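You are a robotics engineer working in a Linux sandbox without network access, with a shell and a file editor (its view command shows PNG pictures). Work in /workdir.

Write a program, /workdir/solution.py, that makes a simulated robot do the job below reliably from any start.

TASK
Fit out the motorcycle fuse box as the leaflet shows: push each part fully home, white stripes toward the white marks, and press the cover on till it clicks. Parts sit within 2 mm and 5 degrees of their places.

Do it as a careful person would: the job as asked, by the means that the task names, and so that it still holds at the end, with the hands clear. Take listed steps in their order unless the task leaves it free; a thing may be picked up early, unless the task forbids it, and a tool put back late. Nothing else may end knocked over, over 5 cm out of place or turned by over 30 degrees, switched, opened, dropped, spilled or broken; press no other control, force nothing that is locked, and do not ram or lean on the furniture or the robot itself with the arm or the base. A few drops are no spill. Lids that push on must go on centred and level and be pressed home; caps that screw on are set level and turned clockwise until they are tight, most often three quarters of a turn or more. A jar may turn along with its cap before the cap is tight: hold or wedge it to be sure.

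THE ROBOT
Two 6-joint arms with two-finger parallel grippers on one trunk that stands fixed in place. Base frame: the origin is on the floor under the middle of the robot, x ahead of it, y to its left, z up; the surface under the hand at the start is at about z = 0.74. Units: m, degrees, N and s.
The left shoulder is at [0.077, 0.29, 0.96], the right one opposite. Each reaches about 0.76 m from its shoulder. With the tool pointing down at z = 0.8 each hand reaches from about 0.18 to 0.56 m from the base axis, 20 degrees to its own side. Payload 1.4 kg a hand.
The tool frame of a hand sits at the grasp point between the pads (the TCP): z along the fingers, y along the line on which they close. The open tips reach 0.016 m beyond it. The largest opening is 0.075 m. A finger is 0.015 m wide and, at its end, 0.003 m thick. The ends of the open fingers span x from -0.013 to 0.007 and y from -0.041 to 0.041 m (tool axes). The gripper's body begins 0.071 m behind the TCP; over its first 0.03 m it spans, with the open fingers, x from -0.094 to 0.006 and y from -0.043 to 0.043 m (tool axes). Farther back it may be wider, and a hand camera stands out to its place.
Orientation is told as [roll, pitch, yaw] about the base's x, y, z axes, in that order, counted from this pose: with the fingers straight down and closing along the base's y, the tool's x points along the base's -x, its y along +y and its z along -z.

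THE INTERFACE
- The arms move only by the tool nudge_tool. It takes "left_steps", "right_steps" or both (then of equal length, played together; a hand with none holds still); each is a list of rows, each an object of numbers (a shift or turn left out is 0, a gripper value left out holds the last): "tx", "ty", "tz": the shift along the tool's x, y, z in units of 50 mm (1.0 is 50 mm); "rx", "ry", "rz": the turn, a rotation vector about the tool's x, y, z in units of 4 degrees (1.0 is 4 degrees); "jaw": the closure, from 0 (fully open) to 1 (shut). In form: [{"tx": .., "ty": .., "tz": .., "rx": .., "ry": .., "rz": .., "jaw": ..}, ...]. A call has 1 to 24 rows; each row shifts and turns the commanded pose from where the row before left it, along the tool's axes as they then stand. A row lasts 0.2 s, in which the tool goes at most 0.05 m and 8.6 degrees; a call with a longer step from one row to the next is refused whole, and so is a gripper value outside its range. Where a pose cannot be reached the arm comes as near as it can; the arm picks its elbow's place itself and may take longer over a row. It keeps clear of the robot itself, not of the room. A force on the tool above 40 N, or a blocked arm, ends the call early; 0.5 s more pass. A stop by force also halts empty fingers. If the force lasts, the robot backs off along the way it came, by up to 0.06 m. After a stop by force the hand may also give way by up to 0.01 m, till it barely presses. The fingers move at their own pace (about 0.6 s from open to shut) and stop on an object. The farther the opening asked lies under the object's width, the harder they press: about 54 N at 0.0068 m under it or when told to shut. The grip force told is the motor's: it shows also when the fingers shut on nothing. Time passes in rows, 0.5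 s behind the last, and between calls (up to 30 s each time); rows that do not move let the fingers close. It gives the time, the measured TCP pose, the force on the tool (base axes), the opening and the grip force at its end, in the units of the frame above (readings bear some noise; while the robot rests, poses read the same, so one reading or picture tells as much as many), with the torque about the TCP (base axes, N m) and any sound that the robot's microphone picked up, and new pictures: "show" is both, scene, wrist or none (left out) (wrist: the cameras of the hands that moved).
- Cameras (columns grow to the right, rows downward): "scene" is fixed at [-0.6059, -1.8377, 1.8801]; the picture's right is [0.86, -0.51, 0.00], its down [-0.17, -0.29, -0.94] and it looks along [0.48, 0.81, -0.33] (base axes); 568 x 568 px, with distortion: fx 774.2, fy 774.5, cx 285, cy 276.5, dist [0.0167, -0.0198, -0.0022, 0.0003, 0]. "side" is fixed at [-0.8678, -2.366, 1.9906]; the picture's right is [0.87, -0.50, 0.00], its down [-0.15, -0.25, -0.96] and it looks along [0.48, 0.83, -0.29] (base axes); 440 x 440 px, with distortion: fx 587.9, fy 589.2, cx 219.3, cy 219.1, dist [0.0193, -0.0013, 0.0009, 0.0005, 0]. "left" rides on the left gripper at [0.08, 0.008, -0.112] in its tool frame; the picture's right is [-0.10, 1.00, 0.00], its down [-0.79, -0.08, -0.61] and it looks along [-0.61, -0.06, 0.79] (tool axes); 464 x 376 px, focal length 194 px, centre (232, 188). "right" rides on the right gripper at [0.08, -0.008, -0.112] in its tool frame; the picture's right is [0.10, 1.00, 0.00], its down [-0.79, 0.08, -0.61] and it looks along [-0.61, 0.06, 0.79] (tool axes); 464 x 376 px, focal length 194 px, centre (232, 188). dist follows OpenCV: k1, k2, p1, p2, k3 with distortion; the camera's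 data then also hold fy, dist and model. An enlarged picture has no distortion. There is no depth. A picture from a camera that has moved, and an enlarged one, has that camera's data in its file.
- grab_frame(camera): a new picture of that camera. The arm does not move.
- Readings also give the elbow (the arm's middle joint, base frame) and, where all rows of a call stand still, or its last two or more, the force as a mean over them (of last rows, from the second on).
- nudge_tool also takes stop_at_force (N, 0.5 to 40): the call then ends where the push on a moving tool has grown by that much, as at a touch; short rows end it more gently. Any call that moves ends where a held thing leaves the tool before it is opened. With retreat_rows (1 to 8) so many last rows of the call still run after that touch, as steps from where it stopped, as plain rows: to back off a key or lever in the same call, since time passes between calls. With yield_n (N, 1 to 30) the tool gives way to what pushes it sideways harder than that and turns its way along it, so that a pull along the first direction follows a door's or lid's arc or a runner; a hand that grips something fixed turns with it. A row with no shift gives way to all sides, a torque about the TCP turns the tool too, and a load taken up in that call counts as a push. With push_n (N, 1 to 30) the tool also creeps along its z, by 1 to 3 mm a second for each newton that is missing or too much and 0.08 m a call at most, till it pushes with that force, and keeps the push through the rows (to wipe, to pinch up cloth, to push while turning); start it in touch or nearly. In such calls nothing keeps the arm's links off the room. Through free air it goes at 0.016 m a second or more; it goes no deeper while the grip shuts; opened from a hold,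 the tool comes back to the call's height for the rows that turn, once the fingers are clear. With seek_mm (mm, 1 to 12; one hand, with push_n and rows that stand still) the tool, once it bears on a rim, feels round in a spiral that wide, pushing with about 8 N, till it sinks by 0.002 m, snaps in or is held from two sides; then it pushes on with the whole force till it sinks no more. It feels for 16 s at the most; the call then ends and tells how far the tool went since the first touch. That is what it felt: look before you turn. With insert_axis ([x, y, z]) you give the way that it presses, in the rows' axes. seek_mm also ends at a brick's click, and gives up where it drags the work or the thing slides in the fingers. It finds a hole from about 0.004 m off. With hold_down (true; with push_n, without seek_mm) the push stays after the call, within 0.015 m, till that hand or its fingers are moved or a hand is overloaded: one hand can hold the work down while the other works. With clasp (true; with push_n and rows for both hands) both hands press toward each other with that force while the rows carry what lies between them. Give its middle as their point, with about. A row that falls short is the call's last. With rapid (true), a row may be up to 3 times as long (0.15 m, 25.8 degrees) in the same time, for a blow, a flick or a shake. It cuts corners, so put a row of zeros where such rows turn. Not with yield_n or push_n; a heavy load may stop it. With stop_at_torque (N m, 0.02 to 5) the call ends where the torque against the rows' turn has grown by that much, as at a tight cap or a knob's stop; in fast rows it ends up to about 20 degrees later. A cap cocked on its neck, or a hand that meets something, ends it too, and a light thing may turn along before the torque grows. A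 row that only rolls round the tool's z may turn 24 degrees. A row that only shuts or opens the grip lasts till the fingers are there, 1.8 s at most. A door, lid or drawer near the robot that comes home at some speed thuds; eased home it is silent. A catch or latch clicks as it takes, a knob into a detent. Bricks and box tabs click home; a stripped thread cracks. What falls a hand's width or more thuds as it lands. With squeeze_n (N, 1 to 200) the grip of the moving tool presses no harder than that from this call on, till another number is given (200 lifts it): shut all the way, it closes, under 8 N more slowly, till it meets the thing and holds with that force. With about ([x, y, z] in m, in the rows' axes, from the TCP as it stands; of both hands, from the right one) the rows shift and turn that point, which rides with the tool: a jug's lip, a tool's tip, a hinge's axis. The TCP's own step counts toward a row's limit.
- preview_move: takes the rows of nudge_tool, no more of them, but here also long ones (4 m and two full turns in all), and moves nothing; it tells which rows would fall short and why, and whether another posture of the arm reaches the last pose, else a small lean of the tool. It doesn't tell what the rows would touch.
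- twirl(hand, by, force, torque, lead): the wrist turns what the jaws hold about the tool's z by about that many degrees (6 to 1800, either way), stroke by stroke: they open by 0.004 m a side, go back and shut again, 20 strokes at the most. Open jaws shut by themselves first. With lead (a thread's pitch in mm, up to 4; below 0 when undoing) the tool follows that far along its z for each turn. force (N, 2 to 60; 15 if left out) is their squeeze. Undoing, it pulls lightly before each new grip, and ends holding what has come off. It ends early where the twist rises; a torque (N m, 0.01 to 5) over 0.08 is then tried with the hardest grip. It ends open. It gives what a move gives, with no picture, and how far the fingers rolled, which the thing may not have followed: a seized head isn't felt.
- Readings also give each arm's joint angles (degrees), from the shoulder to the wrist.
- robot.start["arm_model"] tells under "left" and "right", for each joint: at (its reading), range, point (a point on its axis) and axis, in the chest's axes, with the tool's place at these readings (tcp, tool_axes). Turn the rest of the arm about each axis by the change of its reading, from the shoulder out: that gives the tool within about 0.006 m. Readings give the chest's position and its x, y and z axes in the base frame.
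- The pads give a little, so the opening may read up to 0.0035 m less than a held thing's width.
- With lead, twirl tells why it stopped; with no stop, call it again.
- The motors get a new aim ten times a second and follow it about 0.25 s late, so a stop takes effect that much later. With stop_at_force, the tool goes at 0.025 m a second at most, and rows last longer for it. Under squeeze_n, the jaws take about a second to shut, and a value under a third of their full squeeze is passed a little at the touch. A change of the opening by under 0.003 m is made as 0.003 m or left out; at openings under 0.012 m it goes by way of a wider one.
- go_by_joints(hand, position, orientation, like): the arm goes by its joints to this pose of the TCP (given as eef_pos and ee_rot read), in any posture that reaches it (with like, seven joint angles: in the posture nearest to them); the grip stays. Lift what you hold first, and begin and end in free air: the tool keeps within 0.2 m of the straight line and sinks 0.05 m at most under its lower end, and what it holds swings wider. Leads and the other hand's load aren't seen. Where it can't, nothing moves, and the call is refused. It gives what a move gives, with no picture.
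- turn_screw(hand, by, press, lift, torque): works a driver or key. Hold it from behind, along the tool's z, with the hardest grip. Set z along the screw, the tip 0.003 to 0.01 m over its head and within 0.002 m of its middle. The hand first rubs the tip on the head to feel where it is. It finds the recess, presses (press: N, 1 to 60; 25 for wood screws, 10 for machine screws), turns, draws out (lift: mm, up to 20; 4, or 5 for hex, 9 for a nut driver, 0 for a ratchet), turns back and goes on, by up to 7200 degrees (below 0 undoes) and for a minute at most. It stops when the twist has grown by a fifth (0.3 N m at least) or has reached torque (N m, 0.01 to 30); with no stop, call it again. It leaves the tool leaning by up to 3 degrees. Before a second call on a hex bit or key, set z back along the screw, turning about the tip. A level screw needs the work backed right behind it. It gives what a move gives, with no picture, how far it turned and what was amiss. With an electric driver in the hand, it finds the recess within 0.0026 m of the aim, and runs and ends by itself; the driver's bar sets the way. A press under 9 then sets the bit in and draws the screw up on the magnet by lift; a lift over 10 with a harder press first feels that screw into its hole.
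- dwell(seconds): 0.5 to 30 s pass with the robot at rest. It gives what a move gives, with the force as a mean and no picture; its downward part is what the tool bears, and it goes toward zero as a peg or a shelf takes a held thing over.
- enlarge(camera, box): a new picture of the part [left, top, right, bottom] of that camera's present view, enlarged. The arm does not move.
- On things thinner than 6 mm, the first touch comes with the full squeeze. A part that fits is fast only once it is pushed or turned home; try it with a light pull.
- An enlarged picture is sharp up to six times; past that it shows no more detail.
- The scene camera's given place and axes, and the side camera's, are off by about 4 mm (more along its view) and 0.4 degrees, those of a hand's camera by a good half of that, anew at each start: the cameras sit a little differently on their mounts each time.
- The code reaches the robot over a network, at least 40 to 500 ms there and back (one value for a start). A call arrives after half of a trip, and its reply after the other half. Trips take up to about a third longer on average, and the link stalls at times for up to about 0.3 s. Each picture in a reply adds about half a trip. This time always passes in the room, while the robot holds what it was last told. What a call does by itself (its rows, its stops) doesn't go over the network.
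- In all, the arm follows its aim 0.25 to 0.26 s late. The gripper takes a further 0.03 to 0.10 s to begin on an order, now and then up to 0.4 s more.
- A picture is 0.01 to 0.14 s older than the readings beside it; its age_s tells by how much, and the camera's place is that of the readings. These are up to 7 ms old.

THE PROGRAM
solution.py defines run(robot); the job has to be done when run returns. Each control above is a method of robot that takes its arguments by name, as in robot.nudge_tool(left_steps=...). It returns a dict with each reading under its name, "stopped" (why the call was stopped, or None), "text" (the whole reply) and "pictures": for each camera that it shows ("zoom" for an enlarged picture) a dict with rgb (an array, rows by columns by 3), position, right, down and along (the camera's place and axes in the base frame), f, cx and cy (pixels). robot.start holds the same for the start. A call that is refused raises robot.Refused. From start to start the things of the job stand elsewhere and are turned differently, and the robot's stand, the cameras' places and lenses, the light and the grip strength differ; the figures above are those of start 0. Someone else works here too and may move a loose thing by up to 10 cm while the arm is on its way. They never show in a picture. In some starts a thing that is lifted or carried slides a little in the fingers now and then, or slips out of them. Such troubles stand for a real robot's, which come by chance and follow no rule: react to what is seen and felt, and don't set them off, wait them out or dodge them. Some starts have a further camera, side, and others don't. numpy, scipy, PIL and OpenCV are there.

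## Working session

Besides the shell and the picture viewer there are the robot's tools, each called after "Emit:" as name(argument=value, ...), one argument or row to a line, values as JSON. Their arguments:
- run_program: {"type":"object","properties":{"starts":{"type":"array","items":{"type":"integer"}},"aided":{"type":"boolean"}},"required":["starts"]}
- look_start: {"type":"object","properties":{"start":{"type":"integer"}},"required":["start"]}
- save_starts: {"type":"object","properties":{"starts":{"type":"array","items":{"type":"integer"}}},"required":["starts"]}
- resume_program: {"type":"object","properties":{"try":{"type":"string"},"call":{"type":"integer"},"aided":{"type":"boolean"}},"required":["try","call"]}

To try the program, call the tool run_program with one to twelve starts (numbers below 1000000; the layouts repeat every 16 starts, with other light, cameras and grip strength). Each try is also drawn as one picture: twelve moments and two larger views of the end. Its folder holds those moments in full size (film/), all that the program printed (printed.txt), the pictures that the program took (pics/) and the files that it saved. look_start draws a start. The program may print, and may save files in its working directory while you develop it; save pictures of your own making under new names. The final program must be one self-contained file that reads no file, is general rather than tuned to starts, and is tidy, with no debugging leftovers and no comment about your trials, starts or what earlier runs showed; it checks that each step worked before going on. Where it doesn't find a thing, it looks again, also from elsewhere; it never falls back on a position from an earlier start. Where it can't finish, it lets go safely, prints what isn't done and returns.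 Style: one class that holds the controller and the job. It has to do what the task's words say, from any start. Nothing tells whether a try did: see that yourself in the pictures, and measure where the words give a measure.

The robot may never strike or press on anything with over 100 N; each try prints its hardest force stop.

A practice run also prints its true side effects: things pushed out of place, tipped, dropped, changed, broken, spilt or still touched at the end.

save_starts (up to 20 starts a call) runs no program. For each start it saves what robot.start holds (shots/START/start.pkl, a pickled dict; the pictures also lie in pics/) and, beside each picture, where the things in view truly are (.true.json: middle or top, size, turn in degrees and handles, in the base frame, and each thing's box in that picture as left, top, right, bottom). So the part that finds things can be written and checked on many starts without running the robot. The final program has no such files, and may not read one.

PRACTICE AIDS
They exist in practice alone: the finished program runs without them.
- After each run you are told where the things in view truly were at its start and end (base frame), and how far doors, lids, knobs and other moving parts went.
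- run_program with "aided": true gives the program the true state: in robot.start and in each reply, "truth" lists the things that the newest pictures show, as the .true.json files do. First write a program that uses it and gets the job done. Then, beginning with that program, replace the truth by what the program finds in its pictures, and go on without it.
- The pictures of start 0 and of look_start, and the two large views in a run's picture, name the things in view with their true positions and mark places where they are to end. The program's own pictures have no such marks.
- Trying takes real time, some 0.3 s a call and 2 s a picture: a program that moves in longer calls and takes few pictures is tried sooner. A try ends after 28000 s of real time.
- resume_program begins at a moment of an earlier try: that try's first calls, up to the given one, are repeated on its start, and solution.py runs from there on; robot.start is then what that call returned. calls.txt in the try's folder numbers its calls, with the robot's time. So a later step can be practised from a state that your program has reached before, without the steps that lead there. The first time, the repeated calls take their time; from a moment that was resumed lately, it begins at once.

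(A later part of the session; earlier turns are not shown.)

```bash
cd /workdir; cat src/g_core.py src/h_move.py
```

```text
# ---------------------------------------------------------------- the controller

class Trouble(Exception):
    """A step did not work out."""


class FuseBoxFitter:
    """Fits out the fuse box. All poses are kept in one frame, which is tied to the box as it is first seen."""

    def __init__(self, robot):
        self.robot = robot
        self.reading = dict(robot.start)
        self.heard = []
        self.shunned = []
        self.glances = []
        self.hands = [self.new_hand(name, side) for name, side in SIDES.items()]
        self.box = Record(shape=box_shape(), pose=None)
        self.parts = [new_part(*line) for line in LEAFLET]
        self.holders = [new_part(kind, kind, "slate") for kind in ("relay holder", "fuse holder")]
        self.leaflet = Record(shape=leaflet_shape(), pose=None)
        self.furniture = [(shape([block((-300, 150), (-420, 420), (700, 950))]), pose()),
                          (shape([block((100, 1300), (-900, 900), (-100, -1))]), pose(None, TABLE * EZ))]

    def new_hand(self, name, side):
        aim = read_pose(self.reading, name)
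        joints = arm_joints(side, aim)
        mount = inverse(aim) @ camera_pose(self.reading["pictures"][name])
        return Record(name=name, side=side, aim=aim, motors=joints, links=joints, wound=np.zeros(6),
                      errors=np.zeros(18),
                      base=pose(), zeros=np.zeros(6), tip=pose(), sightings=[],
                      mount=mount, eye=mount, table=None, load=None, grasp=None, width=0.0)

    def other(self, hand):
        return self.hands[hand is self.hands[0]]

    # ------------------------------------------------------------ where the hands truly are

    def note(self, hand, read):
        """Follows the motors by a pose that was read, and the links through their play."""
        motors = arm_joints(hand.side, read)
        if np.isfinite(motors).all():
            hand.motors, hand.links = motors, np.clip(hand.links, motors - PLAY, motors + PLAY)

    def call(self, control, **arguments):
        """Calls a control of the robot, and takes in the sounds and readings of its reply."""
        try:
            reply = getattr(self.robot, control)(**arguments)
        except self.robot.Refused as refusal:
            raise Trouble(str(refusal)) from refusal
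        self.heard += [line for line in reply["text"].splitlines() if line.startswith("heard")]
        if "left_eef_pos" in reply:
            self.reading = reply
            for hand in self.hands:
                self.note(hand, read_pose(reply, hand.name))
        return reply

    def tool(self, hand, links=None):
        """The true pose of a hand's tool, now or at these joint angles."""
        return hand.base @ arm_pose(hand.side, (hand.links if links is None else links) + hand.zeros) @ hand.tip

    def links_for(self, hand, poses):
        return arm_joints(hand.side, inverse(hand.base) @ poses @ inverse(hand.tip)) - hand.zeros

    def spare(self, hand, poses):
        """How far the joints stay from their limits at these poses; negative out of reach."""
        links = self.links_for(hand, poses)
        return np.nan_to_num(np.minimum(links - LIMITS[0], LIMITS[1] - links).min(axis=-1), nan=-1.0)

    def opening(self, hand):
        return self.reading[hand.name + "_grip_width"]

    def force(self, hand):
        return np.array(self.reading.get(hand.name + "_mean force", self.reading[hand.name + "_contact_force"]))

    def learn_arm(self, hand, seen):
        """Fits the arm's joint and base errors to all its sightings of the box, this one included."""
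        tool = self.tool(hand)
        lever = np.eye(6)
        lever[:3, 3:] = np.cross(np.eye(3), tool[:3, 3] - seen.pose[:3, 3]).T
        spread = lever @ np.linalg.inv(seen.info) @ lever.T + np.linalg.inv(belief(0.5, 0.12))
        hand.sightings.append((hand.links, self.box.pose @ inverse(seen.pose) @ tool, np.linalg.inv(spread)))
        prior, origin = np.diag(ARM_DOUBTS ** -2.0), pose(None, shoulder(hand.side))
        for step in range(4):
            normal, pull = prior.copy(), -prior @ hand.errors
            for links, true, weight in hand.sightings[:12] + hand.sightings[12:][-40:]:
                tool, points, axes = arm_chain(hand.side, links + hand.zeros)
                axes = np.vstack([np.eye(3), axes])
                points = np.vstack([[shoulder(hand.side)] * 3, points])
                slopes = np.c_[np.eye(6, 3), np.c_[np.cross(axes, tool[:3, 3] - points), axes].T,
                               np.kron(np.eye(2), tool[:3, :3])]
                miss = twist_to(hand.base @ tool @ hand.tip, true)
                weight = weight / (1 + (step > 1) * miss @ weight @ miss / 30)
                normal += slopes.T @ weight @ slopes
                pull += slopes.T @ weight @ miss
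            hand.errors = hand.errors + np.linalg.solve(normal, pull)
            hand.base = nudged(origin, hand.errors[:6]) @ inverse(origin)
            hand.zeros, hand.tip = hand.errors[6:12], nudged(pose(), hand.errors[12:])

    # ------------------------------------------------------------ moving

    def command(self, hand, aims, jaw=None, still=3, **options):
        """Plays commanded poses of a hand, then some still rows. Tells whether a touch ended them."""
        moving, aims = bool(aims), aims + (aims[-1:] or [hand.aim]) * still
        for first in range(0, len(aims), 24):
            path = [hand.aim] + aims[first:first + 24]
            rows = [rows_between(a, b) for a, b in zip(path, path[1:])]
            if jaw is not None:
                rows[0]["jaw"] = jaw
            reply = self.call("nudge_tool", **{hand.name + "_steps": rows}, **options)
            hand.aim = path[-1]
            for change in np.nan_to_num(np.diff(arm_joints(hand.side, np.array(path)), axis=0)):
                hand.wound = np.clip(hand.wound + change, -SLACK, SLACK)
            if reply["stopped"] or "out of reach" in reply["text"]:
                hand.aim = read_pose(reply, hand.name)
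                if "as was asked" in (reply["stopped"] or ""):
                    return True
                hand.wound = np.zeros(6)
                if moving or reply["stopped"]:
                    raise Trouble(reply["stopped"] or "the arm fell short")
        return False

    def aimed_joints(self, hand):
        joints = arm_joints(hand.side, hand.aim)
        return joints if np.isfinite(joints).all() else hand.motors

    def aims_along(self, hand, path, step=0.04):
        """Commanded poses that take the links along a path of joint angles, with friction and play taken up."""
        joints, wound = [self.aimed_joints(hand)], hand.wound
        for change in np.diff([hand.links, *path], axis=0):
            change = change + (np.sign(change) * SLACK - wound) * np.minimum(np.abs(change) / (0.3 * DEG), 0.8)
            wound = np.clip(wound + change, -SLACK, SLACK)
            joints.append(np.clip(joints[-1] + change, *STOPS))
        aims = []
        for start, end in zip(joints, joints[1:]):
            ends = [arm_pose(hand.side, start + share * (end - start)) for share in np.linspace(0, 1, 5)]
            distance, angle = 4 * np.max([apart(a, b) for a, b in zip(ends, ends[1:])], axis=0)
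            count = int(max(distance / step, angle / (8 * DEG), np.abs(end - start).max() / (10 * DEG))) + 1
            aims += [arm_pose(hand.side, start + (end - start) * (k + 1) / count) for k in range(count)]
        return aims

    def allowed(self, hand, path):
        """Whether the robot would follow a path of joint angles without stopping short of itself."""
        aims = [hand.aim] + self.aims_along(hand, path)
        aims = [aims[k] for k in np.unique(np.linspace(0, len(aims) - 1, 25).round().astype(int))]
        try:
            reply = self.robot.preview_move(**{hand.name + "_steps": list(map(rows_between, aims, aims[1:]))})
        except self.robot.Refused:
            return True
        return "fall short" not in reply["text"]

    def line(self, hand, goal, step=0.01, **options):
        """Moves the tool straight to a pose."""
        start = self.tool(hand)
        twist = twist_to(start, goal)
        count = int(max(np.linalg.norm(twist[:3]) / step, np.linalg.norm(twist[3:]) / (5 * DEG))) + 1
        poses = np.array([nudged(start, twist * (k + 1) / count) for k in range(count)])
        if self.spare(hand, poses[-1]) < -6 * DEG or not np.isfinite(self.links_for(hand, poses)).all():
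            raise Trouble("out of reach")
        return self.command(hand, self.aims_along(hand, self.links_for(hand, poses)), **options)

    def slopes(self, hand):
        """How the tool's place moves with each joint."""
        tool, points, axes = arm_chain(hand.side, hand.links + hand.zeros)
        return np.cross(axes, tool[:3, 3] - points).T

    def settle(self, hand, goal, within=1.0, tries=5):
        """Corrects the tool's place till the motors tell that it is within these mm, along the base's axes."""
        weights, shares = 1 / (np.ones(3) * within), np.array([1, 0.5, 0, 1, 0, 0])
        weights = weights / weights.max()
        for _ in range(tries):
            miss = twist_to(self.tool(hand), goal)
            if (np.abs(miss[:3]) <= np.array(within) * MM).all() and np.linalg.norm(miss[3:]) < 1.3 * DEG:
                return
            if self.force(hand)[2] > 12:
                return
            if np.linalg.norm(miss[3:]) > 1.3 * DEG or np.linalg.norm(miss[:3]) > 4 * MM:
                self.line(hand, goal)
                continue
            slopes = self.slopes(hand) * weights[:, None] * shares
            change = 0.9 * shares * np.linalg.solve(slopes.T @ slopes + 0.002 * np.eye(6), slopes.T @ (miss[:3] * weights))
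            self.command(hand, self.aims_along(hand, [hand.links + change]))

    def bear(self, hand, force):
        """Makes a tool that stands on something push straight down with about this force."""
        change = GIVE * (((self.force(hand) - force * EZ) * (0.6, 0.6, 1)) @ self.slopes(hand))
        joints, count = self.aimed_joints(hand), 3 + int(np.abs(change).max() / (3 * DEG))
        self.command(hand, [arm_pose(hand.side, np.clip(joints + change * (k + 1) / count, *STOPS))
                            for k in range(count)])

    def grip(self, hand, opening, **options):
        self.command(hand, [], jaw_for(opening), still=2, **options)

    # ------------------------------------------------------------ looking

    def gripper(self, hand, opening=None):
        return hand_shape(hand.side, round(2000 * (self.opening(hand) if opening is None else opening)) / 2)

    def holder_of(self, part):
        return next((hand for hand in self.hands if hand.load is part), None)

    def place_of(self, part):
        hand = self.holder_of(part)
        return self.tool(hand) @ hand.grasp if hand else part.pose

    def things(self, *without):
        """Shapes and poses of the box, the parts and the hands, without these."""
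        things = [(thing.shape, self.place_of(thing)) for thing in [self.box, self.leaflet] + self.holders + self.parts
                  if not any(thing is other for other in without)]
        things += [(self.gripper(hand), self.tool(hand)) for hand in self.hands
                   if not any(hand is other for other in without)]
        return [(body, place) for body, place in things if place is not None]

    def look(self, hand, point=None, width=None):
        """A view of the hand's camera; with a point, enlarged to show this width in metres round it."""
        whole = self.robot.start["pictures"][hand.name]
        size = np.array(whole["rgb"].shape[1::-1], float)
        corner, span = np.zeros(2), size
        if point is not None:
            local = apply(inverse(self.tool(hand) @ hand.eye), point)
            depth = max(local[2], 0.03)
            span = size * np.clip(width * whole["f"] * np.linalg.norm(local) / depth ** 2 / size[0], 1 / 6, 1)
            middle = local[:2] / depth * whole["f"] + (whole["cx"], whole["cy"])
            corner = np.clip(middle - span / 2, 0, size - span)
        picture = self.call("enlarge", camera=hand.name, box=[*map(float, corner), *map(float, corner + span)])
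        picture = picture["pictures"]["zoom"]
        self.note(hand, camera_pose(picture) @ inverse(hand.mount))
        return Record(rgb=picture["rgb"].astype(np.float32), f=picture["f"], read=camera_pose(picture),
                      centre=np.array([picture["cx"], picture["cy"]]), camera=self.tool(hand) @ hand.eye,
                      table=hand.table, blockers=[], cache={},
                      hands=[(self.gripper(own), self.tool(own)) for own in self.hands])

    def find_fingers(self, hand):
        """Learns where the camera truly sits on the hand, from the open fingertips."""
        view = self.look(hand, self.tool(hand)[:3, 3], 0.12)
        hand.mount = inverse(read_pose(self.reading, hand.name)) @ view.read
        view.camera, fingers, prior = hand.mount, self.gripper(hand), belief(4, 0.25)
        found = [slide_search(fingers, pose(None, hand.mount[:3, 2] * depth * MM), view, 36, 2)
                 for depth in range(-12, 13, 3)]
        fit = max((fit_edges(fingers, place, [view], prior, pose(), (5, 3, 2, 2), 4)
                   for _, place in sorted(found, key=lambda f: -f[0])[:3]), key=lambda f: f.support)
        if fit.support > 0.55:
            hand.eye = inverse(fit.pose) @ hand.mount
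        return fit.support > 0.55

    def sight_box(self, hand, view, doubt=0.0):
        """Fits the box in a view, searching this far in metres first, and learns from it. Gives the fit or None."""
        view.blockers = self.things(self.box)
        starts = [self.box.pose]
        if doubt:
            reach = doubt * view.f / np.linalg.norm(self.box.pose[:3, 3] - view.camera[:3, 3])
            found = [slide_search(self.box.shape, nudged(self.box.pose, np.r_[view.camera[:3, 2] * depth, 0, 0, yaw]),
                                  view, reach, 3)
                     for depth in np.array([-0.5, 0, 0.5]) * doubt for yaw in np.array([-2, 0, 2]) * doubt]
            starts = [place for _, place in sorted(found, key=lambda f: -f[0])[:3]]
        prior = belief(2 + 500 * doubt, 0.5 + 200 * doubt)
        fit = max((fit_edges(self.box.shape, start, [view], prior, reaches=(8, 6, 4, 3, 2, 2)) for start in starts),
                  key=lambda f: f.support)
        if fit.support < 0.62 or fit.count < 60:
            return None
        self.learn_arm(hand, fit)
        return fit

    # ------------------------------------------------------------ keeping clear

    def obstacles(self, hand, *without):
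        """What a hand and its load must keep clear of."""
        return self.things(hand, hand.load, *without) + self.furniture

    def clearance(self, hand, place, things, opening=None):
        return (room(self.gripper(hand, opening), place, things) - HAND_MARGINS).min()

    def forearm(self, hand, links):
        """Points along an arm from its elbow to its wrist."""
        points = apply(hand.base, arm_chain(hand.side, links + hand.zeros)[1])
        return np.vstack([np.linspace(points[2], points[3], 6), points[4]])

    def arms_apart(self, hand, links, other_links):
        """How far the two arms' links are from each other and from the opposite hand."""
        arms, least = (self.forearm(hand, links), self.forearm(self.other(hand), other_links)), 1.0
        for own, tool in zip(arms, (self.tool(self.other(hand), other_links), self.tool(hand, links))):
            balls = apply(tool, np.array([(0, 0, -30), (-44, 0, -70), (-44, 0, -140), (80, 0, -120)]) * MM)
            least = min(least, np.linalg.norm(own[:, None] - balls, axis=2).min() - 0.09)
        return min(least, np.linalg.norm(arms[0][:, None] - arms[1], axis=2).min() - 0.09)

    def path_clearance(self, hand, path, things, opening, enough):
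        least = 1.0
        for start, end in zip(path, path[1:]):
            for links in np.linspace(start, end, 2 + int(np.abs(end - start) @ [36, 36, 30, 20, 16, 10])):
                tool = self.tool(hand, links)
                least = min(least, self.clearance(hand, tool, things, opening),
                            self.arms_apart(hand, links, self.other(hand).links))
                if hand.load:
                    least = min(least, room(hand.load.shape, tool @ hand.grasp, things).min())
                if least < enough:
                    return least
        return least

    def route(self, hand, goal, opening):
        """Joint angles on a way through free air to these, over the things on the table; or None."""
        start, widest = hand.links, max(self.opening(hand), opening or 0)
        things = self.obstacles(hand) + [LOW_AIR]
        ends = min(self.path_clearance(hand, [links, links], things, widest, -1) for links in (start, goal))

        def raised(links, height):
            lifted = shifted(self.tool(hand, links), height * EZ)
            if self.spare(hand, lifted) > 2 * DEG:
                return self.links_for(hand, lifted)
            return links - np.array([0, 1.7, 0, 0, 0, 0]) * height

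        routes = [[start, goal]]
        for height in (0.04, 0.09, 0.15):
            first, last = raised(start, height), raised(goal, height)
            routes += [[start, raised((start + goal) / 2, height), goal], [start, first, last, goal]]
        for height in (0.04, 0.12):
            first, last = raised(start, height), raised(goal, height)
            drawn_in = [np.r_[links[0], PARKED[1:4], links[4:]] for links in (start, goal)]
            routes += [[start, first, np.r_[first[:4], last[4:]], last, goal],
                       [start, first, np.r_[last[:4], first[4:]], last, goal], [start, first, *drawn_in, last, goal]]
        for need in (min(15 * MM, ends - 2 * MM), min(6 * MM, ends - 4 * MM)):
            for route in routes:
                if self.path_clearance(hand, route, things, widest, need) >= need and self.allowed(hand, route[1:]):
                    return route[1:]
        return None

    def follow(self, hand, route, opening):
        self.command(hand, self.aims_along(hand, route), None if opening is None else jaw_for(opening))

    def travel(self, hand, goal, opening=None):
        """Takes a hand through free air to a pose or to joint angles."""
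        goal = goal if goal.ndim == 1 else self.links_for(hand, goal)
        route = np.isfinite(goal).all() and self.route(hand, goal, opening)
        if not route:
            raise Trouble("there is no free way")
        self.follow(hand, route, opening)

    def parked(self, hand):
        """Draws a hand back if its way is free. Tells whether it is back."""
        goal = PARKED * [hand.side, 1, 1, 1, 1, 1]
        if np.abs(hand.links - goal).max() < 3 * DEG:
            return True
        route = self.route(hand, goal, None)
        if route:
            self.follow(hand, route, None)
        return bool(route)

    def park(self, hand):
        """Draws a hand back, after the other one if that is in its way."""
        if not (self.parked(hand) or (self.parked(self.other(hand)) and self.parked(hand))):
            raise Trouble("there is no free way back")

    def viewpoints(self, hand, point, distances):
        """Reachable tool poses from which the camera sees a point beyond the fingertips."""
        poses = []
        aside = inverse(hand.eye @ pose(turn(24 * DEG * EX)))
        for steep, bearing, roll in itertools.product((10, 25, 40, 52, 64), range(0, 360, 20), range(0, 360, 30)):
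            rotation = turn(bearing * DEG * EZ) @ turn((180 - steep) * DEG * EY) @ turn(roll * DEG * EZ)
            poses += [pose(rotation, point - distance * rotation[:, 2]) @ aside for distance in distances]
        poses = np.array(poses)
        return poses[self.spare(hand, poses) > 8 * DEG]

    def go_to_first(self, hand, poses, opening=None):
        """Travels to the first of these poses that is free and has a free way. Tells whether there was one."""
        things, barred = self.obstacles(hand) + [LOW_AIR], []
        for place in poses:
            links = self.links_for(hand, place)
            if (all(np.abs(links - other).max() > 20 * DEG for other in barred)
                    and self.path_clearance(hand, [links, links], things, opening, 0) > 15 * MM):
                route = self.route(hand, links, opening)
                if route:
                    self.follow(hand, route, opening)
                    return True
                barred.append(links)
                if len(barred) == 4:
                    break
        return False

    # ------------------------------------------------------------ finding the box

    def find_box(self, hand):
        """Finds the box in a wide view, and learns what colour the table has for this camera."""
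        for pitch, y, turns in ((25, 0.05, (0,)), (25, 0.2, range(-30, 31, 6)), (10, -0.1, range(-30, 31, 6))):
            self.travel(hand, pose(turn(-pitch * DEG * EY) @ FINGERS_DOWN, (0.36, y * hand.side, 1.0)))
            view = self.look(hand)
            view.blockers = view.hands
            near = np.array(list(itertools.product(np.arange(0.3, 0.46, 0.01), np.arange(-0.3, 0.3, 0.01), [TABLE])))
            pixels = project(view, near)[0]
            hand.table = np.median(sample(view.rgb, pixels[None, inside(view, pixels)])[0], axis=0)
            places = [pose(turn(angle * DEG * EZ), (x, y, TABLE)) for angle in turns
                      for x in np.arange(0.46, 0.7, 0.04) for y in np.arange(-0.32, 0.33, 0.04)]
            found = sorted((slide_search(self.box.shape, place, view, 14, 1) for place in places), key=lambda f: -f[0])
            fit = max((fit_edges(self.box.shape, place, [view], belief(20, 4), reaches=(4, 3, 2, 2), spacing=3)
                       for _, place in found[:8]), key=evidence)
            if fit.support > 0.55 and fit.count > 100:
                if self.box.pose is None:
                    heading = np.arctan2(fit.pose[1, 0], fit.pose[0, 0])
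                    self.box.pose = pose(turn(heading * EZ), (*fit.pose[:2, 3], TABLE))
                self.learn_arm(hand, fit)
                return
        raise Trouble("the fuse box was not found")

    def find_leaflet(self, hand):
        """Finds the leaflet's board behind the box, to keep clear of it."""
        views = []
        for y in (0.15, 0.0, 0.3):
            self.travel(hand, pose(turn(-42 * DEG * EY) @ FINGERS_DOWN, (0.42, self.box.pose[1, 3] + y, 1.02)))
            views.append(self.look(hand))
            views[-1].blockers = self.things()
            places = [self.box.pose @ pose(turn(angle * DEG * EZ), (x, y, 0)) for angle in range(-12, 13, 4)
                      for x in np.arange(0.11, 0.28, 0.02) for y in np.arange(-0.1, 0.32, 0.03)]
            found = sorted((slide_search(self.leaflet.shape, place, views[-1], 8, 2) for place in places),
                           key=lambda f: -f[0])
            fit = max((fit_edges(self.leaflet.shape, place, views, belief((15, 15, 2), (0.5, 0.5, 3)),
                                 pose(place[:3, :3], (*place[:2, 3], TABLE))) for _, place in found[:12]), key=evidence)
            if fit.support > 0.55 and fit.count > 60:
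                break
        self.leaflet.pose = fit.pose

    def calibrate(self, hand):
        """Looks at the box from postures that differ widely, to learn the arm's errors."""
        middle, visited, seen = apply(self.box.pose, (0, 0, 0.03)), [hand.links], 0
        for _ in range(12):
            poses = self.viewpoints(hand, middle, (0.22, 0.3))
            poses = poses[poses[:, 2, 3] > TABLE + 0.13]
            novelty = np.linalg.norm(self.links_for(hand, poses)[:, None] - visited, axis=2).min(axis=1)
            if not self.go_to_first(hand, poses[np.argsort(-novelty if seen else novelty)], 0.075):
                break
            visited.append(hand.links)
            seen += bool(self.sight_box(hand, self.look(hand, middle, 0.28), 0.035 if seen < 2 else 0.012))
            if seen == 6:
                return
        if seen < 3:
            raise Trouble("the fuse box could not be measured")
```

```bash
cd /workdir; cat src/k_steps.py; 
```

```text
    # ------------------------------------------------------------ handling parts

    def close_on(self, hand, part, hold, place):
        """Shuts the fingers on a part at this pose, which squares it up between them."""
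        self.grip(hand, 0, squeeze_n=20 if hold.askew else SQUEEZE.get(part.kind, 200))
        width = self.opening(hand)
        if not (0.4 * hold.width if hold.askew else hold.width - 4.5 * MM) < width < hold.width + 2.5 * MM:
            self.grip(hand, hold.width + 8 * MM)
            raise Trouble("the fingers missed the part")
        miss = twist_to(hold.pose, inverse(place) @ self.tool(hand))
        closing = hold.pose[:3, 1]
        miss = np.r_[miss[:3] - closing * (miss[:3] @ closing), closing * (miss[3:] @ closing)]
        hand.load, hand.grasp = part, inverse(nudged(hold.pose, miss))
        hand.width = width if hold.askew else hold.width

    def let_go(self, hand, opening):
        if hand.load:
            hand.load.pose, hand.load = self.place_of(hand.load), None
        self.grip(hand, opening)

    def lift(self, hand, height=RISE):
        self.line(hand, shifted(self.tool(hand), height * EZ))

    def lower(self, hand, height):
        """Takes the tool straight down to about this height, unless it comes to bear on something first."""
        for _ in range(3):
            drop = self.tool(hand)[2, 3] - height
            if (drop < 0.8 * MM or self.force(hand)[2] > 9
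                    or self.line(hand, shifted(self.tool(hand), -drop * EZ), 0.002, stop_at_force=16)):
                return

    def come_down_on(self, part, pick):
        """Brings open fingers round a part on the table, by eye."""
        hand, hold = pick.hand, pick.hold
        self.park(self.other(hand))
        self.travel(hand, shifted(part.pose @ hold.pose, RISE * EZ), pick.opening)
        part.pose = self.track(hand, part, part.pose, belief((3, 3, 1.5), (1.5, 1.5, 6)), 7 * MM)
        self.line(hand, shifted(part.pose @ hold.pose, NEAR * EZ), stop_at_force=20)
        part.pose = self.track(hand, part, part.pose, belief(1.2, (1, 1, 3)), 3 * MM)
        goal = part.pose @ hold.pose
        tips = apply(goal, self.gripper(hand).solids[0].points)[:, 2].min()
        on_table = tips < apply(part.pose, part.shape.corners)[:, 2].min() + 1.5 * MM
        self.settle(hand, shifted(goal, 10 * MM * EZ), (1, 1, 4))
        self.lower(hand, goal[2, 3] - 2 * MM * on_table)
        if not on_table:
            self.settle(hand, goal, (1.2, 1.2, 1.8), 3)
        if self.tool(hand)[2, 3] > goal[2, 3] + 4 * MM:
            raise Trouble("the fingers came down on something")

    def pick_up(self, part, pick):
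        self.come_down_on(part, pick)
        self.close_on(pick.hand, part, pick.hold, part.pose)
        self.lift(pick.hand)

    def hand_over(self, giver, way):
        part, taker, take = giver.load, self.other(giver), way.take
        self.park(taker)
        self.travel(giver, way.meeting @ inverse(giver.grasp))
        self.check_grasp(giver)
        self.travel(taker, drawn_back(self.place_of(part) @ take.pose, RISE), take.width + 0.010)
        if not self.allowed(taker, [self.links_for(taker, drawn_back(self.place_of(part) @ take.pose, -4 * MM))]):
            raise Trouble("the arms would meet")
        place = self.track(taker, part, self.place_of(part), belief(2, 2), 7 * MM)
        giver.grasp = inverse(self.tool(giver)) @ place
        self.line(taker, drawn_back(place @ take.pose, 0.018))
        place = self.track(taker, part, self.place_of(part), belief(1.2, 1.5), 3 * MM, sure=False)
        giver.grasp = inverse(self.tool(giver)) @ place
        self.line(taker, place @ take.pose, stop_at_force=18)
        for _ in range(2):
            self.settle(taker, self.place_of(part) @ take.pose, 1.0, 3)
        self.close_on(taker, part, take, self.place_of(part))
        giver.load = None
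        self.grip(giver, giver.width + 8 * MM)
        self.line(giver, drawn_back(self.tool(giver), RISE))

    def lay_down(self, hand, place, opening):
        goal = place @ inverse(hand.grasp)
        self.park(self.other(hand))
        self.travel(hand, shifted(goal, RISE * EZ))
        self.line(hand, shifted(goal, 8 * MM * EZ), stop_at_force=16)
        self.lower(hand, goal[2, 3] - MM)
        part = hand.load
        self.let_go(hand, opening)
        part.pose = place
        self.lift(hand)

    def snapped(self):
        """Whether something was heard to snap in, and not to come out again."""
        sounds = " ".join(self.heard)
        return max(sounds.rfind("snap"), sounds.rfind("click")) > sounds.rfind("pop")

    def push(self, hand, forces):
        """Pushes down harder and harder till something snaps home or the arm stops, then eases off."""
        try:
            for force in forces:
                if not self.snapped():
                    self.bear(hand, force)
        except Trouble:
            self.command(hand, [])
        for _ in range(4):
            if self.force(hand)[2] > 6:
                self.bear(hand, max(3, self.force(hand)[2] - 18))

    def aim_over(self, hand, goal, cameras):
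        """Brings the held part to a pose over the box, by eye."""
        self.line(hand, goal @ inverse(hand.grasp))
        for _ in range(5):
            self.settle(hand, goal @ inverse(hand.grasp), (0.6, 0.5, 1.5))
            miss = self.measure_over(hand, goal, cameras)
            if (np.abs(miss) < np.r_[0.9 * MM, 0.7 * MM, 3 * MM, np.full(3, 1.8 * DEG)]).all():
                return

    def enter(self, hand, seat, cameras):
        """Sets the held part into the mouth of its socket."""
        part, offset = hand.load, np.zeros(3)
        for _ in range(5):
            self.aim_over(hand, shifted(seat, offset + (part.length + 2.5 * MM) * EZ), cameras)
            self.lower(hand, self.tool(hand)[2, 3] + seat[2, 3] + 0.5 * part.length - self.place_of(part)[2, 3])
            miss = self.measure_over(hand, seat, cameras, 3 * MM)
            aside, sunk = np.linalg.norm(miss[:2]), part.length - miss[2]
            if aside < MM or (aside < 1.9 * MM and sunk > 0.3 * MM):
                return
            offset = 0.5 * (offset - np.r_[miss[:2], 0].clip(-2 * MM, 2 * MM))
            self.lift(hand, 0.01)
        raise Trouble("it does not enter its socket")

    def insert(self, hand, way):
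        """Pushes the held part home and lets go. The cover, which is held lightly, may be left for a fingertip."""
        part, watcher = hand.load, self.other(hand)
        part.misses += 1
        self.park(watcher)
        self.travel(hand, shifted(way.seat, (part.length + 0.022) * EZ) @ inverse(hand.grasp))
        cameras = [hand] + [watcher] * self.watch(watcher, part, way.seat)
        self.measure_over(hand, way.seat, cameras)
        self.heard.clear()
        self.enter(hand, way.seat, cameras)
        self.push(hand, PUSHES[:3] if part.kind == "cover" else PUSHES)
        if not self.snapped():
            height = self.measure_over(hand, way.seat, cameras, 3 * MM)[2]
            if part.kind != "cover" or height > 3.8 * MM:
                raise Trouble("it does not go down")
        part.home, part.presses = self.snapped(), 0 if self.snapped() else 3
        self.let_go(hand, way.opening)
        part.pose = way.seat
        self.lift(hand)
        self.check_seat(part, way.seat, cameras)

    def check_seat(self, part, seat, cameras):
        """Looks how a part stands in its socket. One that has snapped in, but stands a little high, gets a press."""
        place = self.place_over_box(part, cameras, 6 * MM)
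        if place is None:
            return
        miss = twist_to(seat, place)
        if not part.home:
            part.pose, part.presses = place, part.presses if np.linalg.norm(miss[:2]) < 2.4 * MM else 0
        elif len(cameras) > 1 and (miss[2] > 1.5 * MM or np.linalg.norm(miss[3:5]) > 2.7 * DEG):
            part.pose, part.presses, part.home = place, 1, miss[2] < 4 * MM

    def touch_down(self, hand, part, touch):
        """Sets shut fingertips down on a part, by eye."""
        self.park(self.other(hand))
        touch = inverse(part.pose) @ touch
        self.travel(hand, shifted(part.pose @ touch, RISE * EZ), 0)
        part.pose = self.track(hand, part, part.pose, belief(2.5, 1.5), 6 * MM)
        self.line(hand, shifted(part.pose @ touch, 0.012 * EZ), stop_at_force=20)
        part.pose = self.track(hand, part, part.pose, belief(1.2, 1), 3 * MM, sure=False)
        self.settle(hand, shifted(part.pose @ touch, 5 * MM * EZ), (1.2, 1, 2.5))
        self.lower(hand, (part.pose @ touch)[2, 3] - 3 * MM)

    def press(self, part):
        """Presses a part that stands in its socket home with a fingertip."""
        part.presses -= 1
        seat = min((self.box.pose @ seat for seat in seats_of(part)), key=lambda seat: apart(seat, part.pose)[1])
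        top = np.array([0, 0, part.body[:, 2].max()])
        if part.kind == "cover":
            top[1] = (-0.05, 0.05, 0)[part.presses]
        touches = self.fingertip_poses(part, apply(part.pose, top))
        if not touches:
            raise Trouble("no fingertip gets to it")
        hand, touch = touches[0]
        self.heard.clear()
        self.touch_down(hand, part, touch)
        self.push(hand, PUSHES[:4] if part.home else PUSHES)
        part.home = part.home or self.snapped()
        if part.home:
            part.pose, part.presses = seat, 0
        self.lift(hand)
        self.check_seat(part, seat, [hand])

    def drag(self, part):
        """Slides a part that is too far away to be picked up along the table, under a fingertip."""
        plan = self.best_drag(part)
        if not plan:
            raise Trouble("it is out of reach")
        self.touch_down(plan.hand, part, plan.touch)
        goal = self.tool(plan.hand)[:3, 3] + plan.shift
        for share in (1 / 3, 1 / 2, 1):
            self.bear(plan.hand, 11)
            tool = self.tool(plan.hand)
            self.line(plan.hand, shifted(tool, share * (goal - tool[:3, 3]) * (1, 1, 0)), 0.004)
        self.bear(plan.hand, 0)
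        self.lift(plan.hand)
        part.pose = shifted(part.pose, plan.shift)
        self.forget(part)
```

```bash
cd /workdir; cat src/m_job.py; 
```

```text
    # ------------------------------------------------------------ getting out of trouble

    def withdraw(self, hand):
        """Takes a hand out of close quarters, upward or back along its fingers."""
        tool, things = self.tool(hand), self.obstacles(hand)

        def gap(place):
            load = room(hand.load.shape, place @ hand.grasp, things).min() if hand.load else 1.0
            return min(self.clearance(hand, place, things), load)

        if gap(tool) < 15 * MM:
            ways = [RISE * unit(way) for way in (EZ, -tool[:3, 2], EZ - tool[:3, 2])]
            ways = [way for way in ways if self.spare(hand, shifted(tool, way)) > -5 * DEG] or ways
            way = max(ways, key=lambda way: sum(gap(shifted(tool, share * way)) for share in (0.15, 0.3, 0.6, 1)))
            self.line(hand, shifted(tool, way))

    def free(self, hand):
        """Takes a hand out of trouble. It lets go of what it should not hold, and of what is caught."""
        width = self.opening(hand)
        if hand.load and self.still_holds(hand):
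            try:
                return self.withdraw(hand)
            except Trouble as trouble:
                if "force" not in str(trouble) and "blocked" not in str(trouble):
                    return
        if hand.load or (width > MM and self.reading[hand.name + "_finger_force"] > 5):
            self.let_go(hand, width + 8 * MM)
        self.withdraw(hand)

    def recover(self, part=None):
        """Frees the hands, and forgets what is in doubt about the part that was being worked on."""
        for hand in sorted(self.hands, key=lambda hand: hand.load is not None):
            self.shunned.append((hand, hand.links))
            with contextlib.suppress(Trouble):
                self.command(hand, [], still=2)
                self.free(hand)
        if part and not (part.home or part.presses or self.holder_of(part)):
            self.forget(part)

    def attempt(self, tries, step, *arguments, part=None):
        """Repeats a step, recovering from each trouble, till it goes through. Tells whether it did."""
        self.shunned = []
        for _ in range(tries):
            try:
                step(*arguments)
                return True
            except (Trouble, np.linalg.LinAlgError) as trouble:
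                print(f"{part.name if part else step.__name__}: {str(trouble)[:70]}")
                self.recover(part)
        return False

    def put_aside(self, hand):
        """Lays down the held part wherever that can be done: flat, or else tilted as it is."""
        if not hand.load:
            return
        part, hold = hand.load, inverse(hand.grasp)
        things = self.things(part, *self.hands) + self.furniture
        for up in sorted(resting_axes(part), key=lambda up: up @ hold[:3, 2]) + [self.place_of(part)[2, :3], EZ]:
            places, costs = self.free_places(part, up)
            places[:, 2, 3] += 2 * MM
            costs = costs + self.strain(hand, places @ hold)
            for k in np.argsort(costs)[:20]:
                cost, opening = self.access(hand, places[k] @ hold, hand.width, things)
                if np.isfinite(cost):
                    self.lay_down(hand, places[k], opening)
                    self.forget(part)
                    return
        raise Trouble("there is no place to lay the part")

    # ------------------------------------------------------------ the job

    def learn_hand(self, hand):
        """Measures the errors of one arm and its camera."""
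        self.park(self.other(hand))
        self.park(hand)
        self.find_fingers(hand)
        self.find_box(hand)
        self.calibrate(hand)
        if self.leaflet.pose is None:
            self.find_leaflet(hand)
            self.furniture.append((shape([block((203, 500), (-700, -220), (0, 230))]), self.box.pose))

    def find(self, part):
        """Makes sure where a loose part lies now, and what lies round it."""
        near = part.last_seen if part.pose is None else np.r_[apply(part.pose, part.middle)[:2], TABLE]
        self.survey(self.box.pose[:3, 3] - 0.15 * EX if near is None else near, part)
        if part.pose is None:
            raise Trouble("it was not found")
        part.seat_holds = {}

    def plan_move(self, part, found):
        firsts = self.first_picks(part, part.pose, found)
        if not firsts or firsts[0].cost > 2:
            firsts += self.first_picks(part, part.pose, self.table_holds(part, askew=True))
        return self.best_move(part, firsts, found)

    def move(self, part, plan):
        """Takes a part to a better place on the table."""
        hand = plan.pick.hand
        part.moves += 1
        self.pick_up(part, plan.pick)
        if not plan.pick.hold.askew:
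            self.check_grasp(hand)
        if plan.place is None:
            return self.put_aside(hand)
        self.lay_down(hand, plan.place, plan.opening)
        if plan.pick.hold.askew or part.kind == "flasher":
            self.forget(part)

    def shut_in(self, part):
        """Whether a part lies where no hand gets hold of it once the box is filled."""
        if part.pose is None or part.pose[0, 3] < self.box.pose[0, 3]:
            return False
        self.furniture.append((shape([block((-52, 75), (-92, 92), (0, 76))]), self.box.pose))
        firsts = self.first_picks(part, part.pose, self.table_holds(part), 1)
        self.furniture.pop()
        return not firsts

    def bring_out(self, part):
        """Brings a part from behind the box while that is still empty."""
        for _ in range(4):
            if self.holder_of(part):
                self.put_aside(self.holder_of(part))
            self.find(part)
            if not self.shut_in(part):
                return
            plan = self.plan_move(part, self.table_holds(part))
            if plan:
                self.move(part, plan)
            else:
                self.drag(part)

    def fetch(self, part):
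        """Takes a loose part into a hand, or first to where it can be taken better."""
        self.find(part)
        found = self.table_holds(part)
        pick = self.best_pick(part, part.pose, found)
        plan = None if pick and pick.cost < 4 + 2 * part.moves else self.plan_move(part, found)
        if plan and (not pick or plan.cost < pick.cost):
            self.move(part, plan)
        elif pick:
            part.handings = part.misses = 0
            self.pick_up(part, pick)
        else:
            self.drag(part)

    def carry_on(self, hand):
        """Takes a held part a step further: into its socket, into the other hand, or back to the table."""
        part = hand.load
        if not self.check_grasp(hand):
            self.park(hand)
            if not self.check_grasp(hand):
                return self.put_aside(hand)
        hold = hold_at(part, inverse(hand.grasp), hand.width)
        way = self.seating(hand, part, hold)
        if way.cost > 2 + 2 * part.handings and part.handings < 4:
            way = self.onward(hand, part, hold)
        if not np.isfinite(way.cost) or part.misses == 3:
            self.put_aside(hand)
        elif way.take:
            part.handings += 1
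            self.hand_over(hand, way)
        else:
            self.insert(hand, way)

    def fit(self, part):
        """Gets a part home from wherever it is."""
        part.seat_holds = {}
        for _ in range(12):
            if self.holder_of(part):
                self.carry_on(self.holder_of(part))
            elif part.presses:
                self.press(part)
            elif part.home:
                return
            else:
                self.fetch(part)
        raise Trouble("it does not go home")

    def fit_all(self):
        """Fits the parts in the leaflet's order, tries any left over again, and puts the cover over a full set of fuses."""
        self.attempt(3, self.survey, self.box.pose[:3, 3] - 0.15 * EX)
        for part in sorted(filter(self.shut_in, self.parts), key=lambda part: part.pose[0, 3]):
            self.attempt(4, self.bring_out, part, part=part)
        *plugs, cover = self.parts
        for part, tries in [(part, 10) for part in plugs] + [(part, 4) for part in plugs] + [(cover, 12)]:
            if part is not cover or all(fuse.home for fuse in plugs if fuse.kind == "fuse"):
                self.attempt(tries, self.fit, part, part=part)
            for hand in self.hands:
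                if hand.load:
                    self.attempt(3, self.put_aside, hand)

    def do_job(self):
        if all(self.attempt(3, self.learn_hand, hand) for hand in self.hands):
            self.fit_all()
        for hand in self.hands:
            self.attempt(3, self.park, hand)
        missing = [part.name for part in self.parts if not part.home]
        print("Not done: " + ", ".join(missing) if missing else "All parts are home and the cover is on.")


def run(robot):
    FuseBoxFitter(robot).do_job()
```

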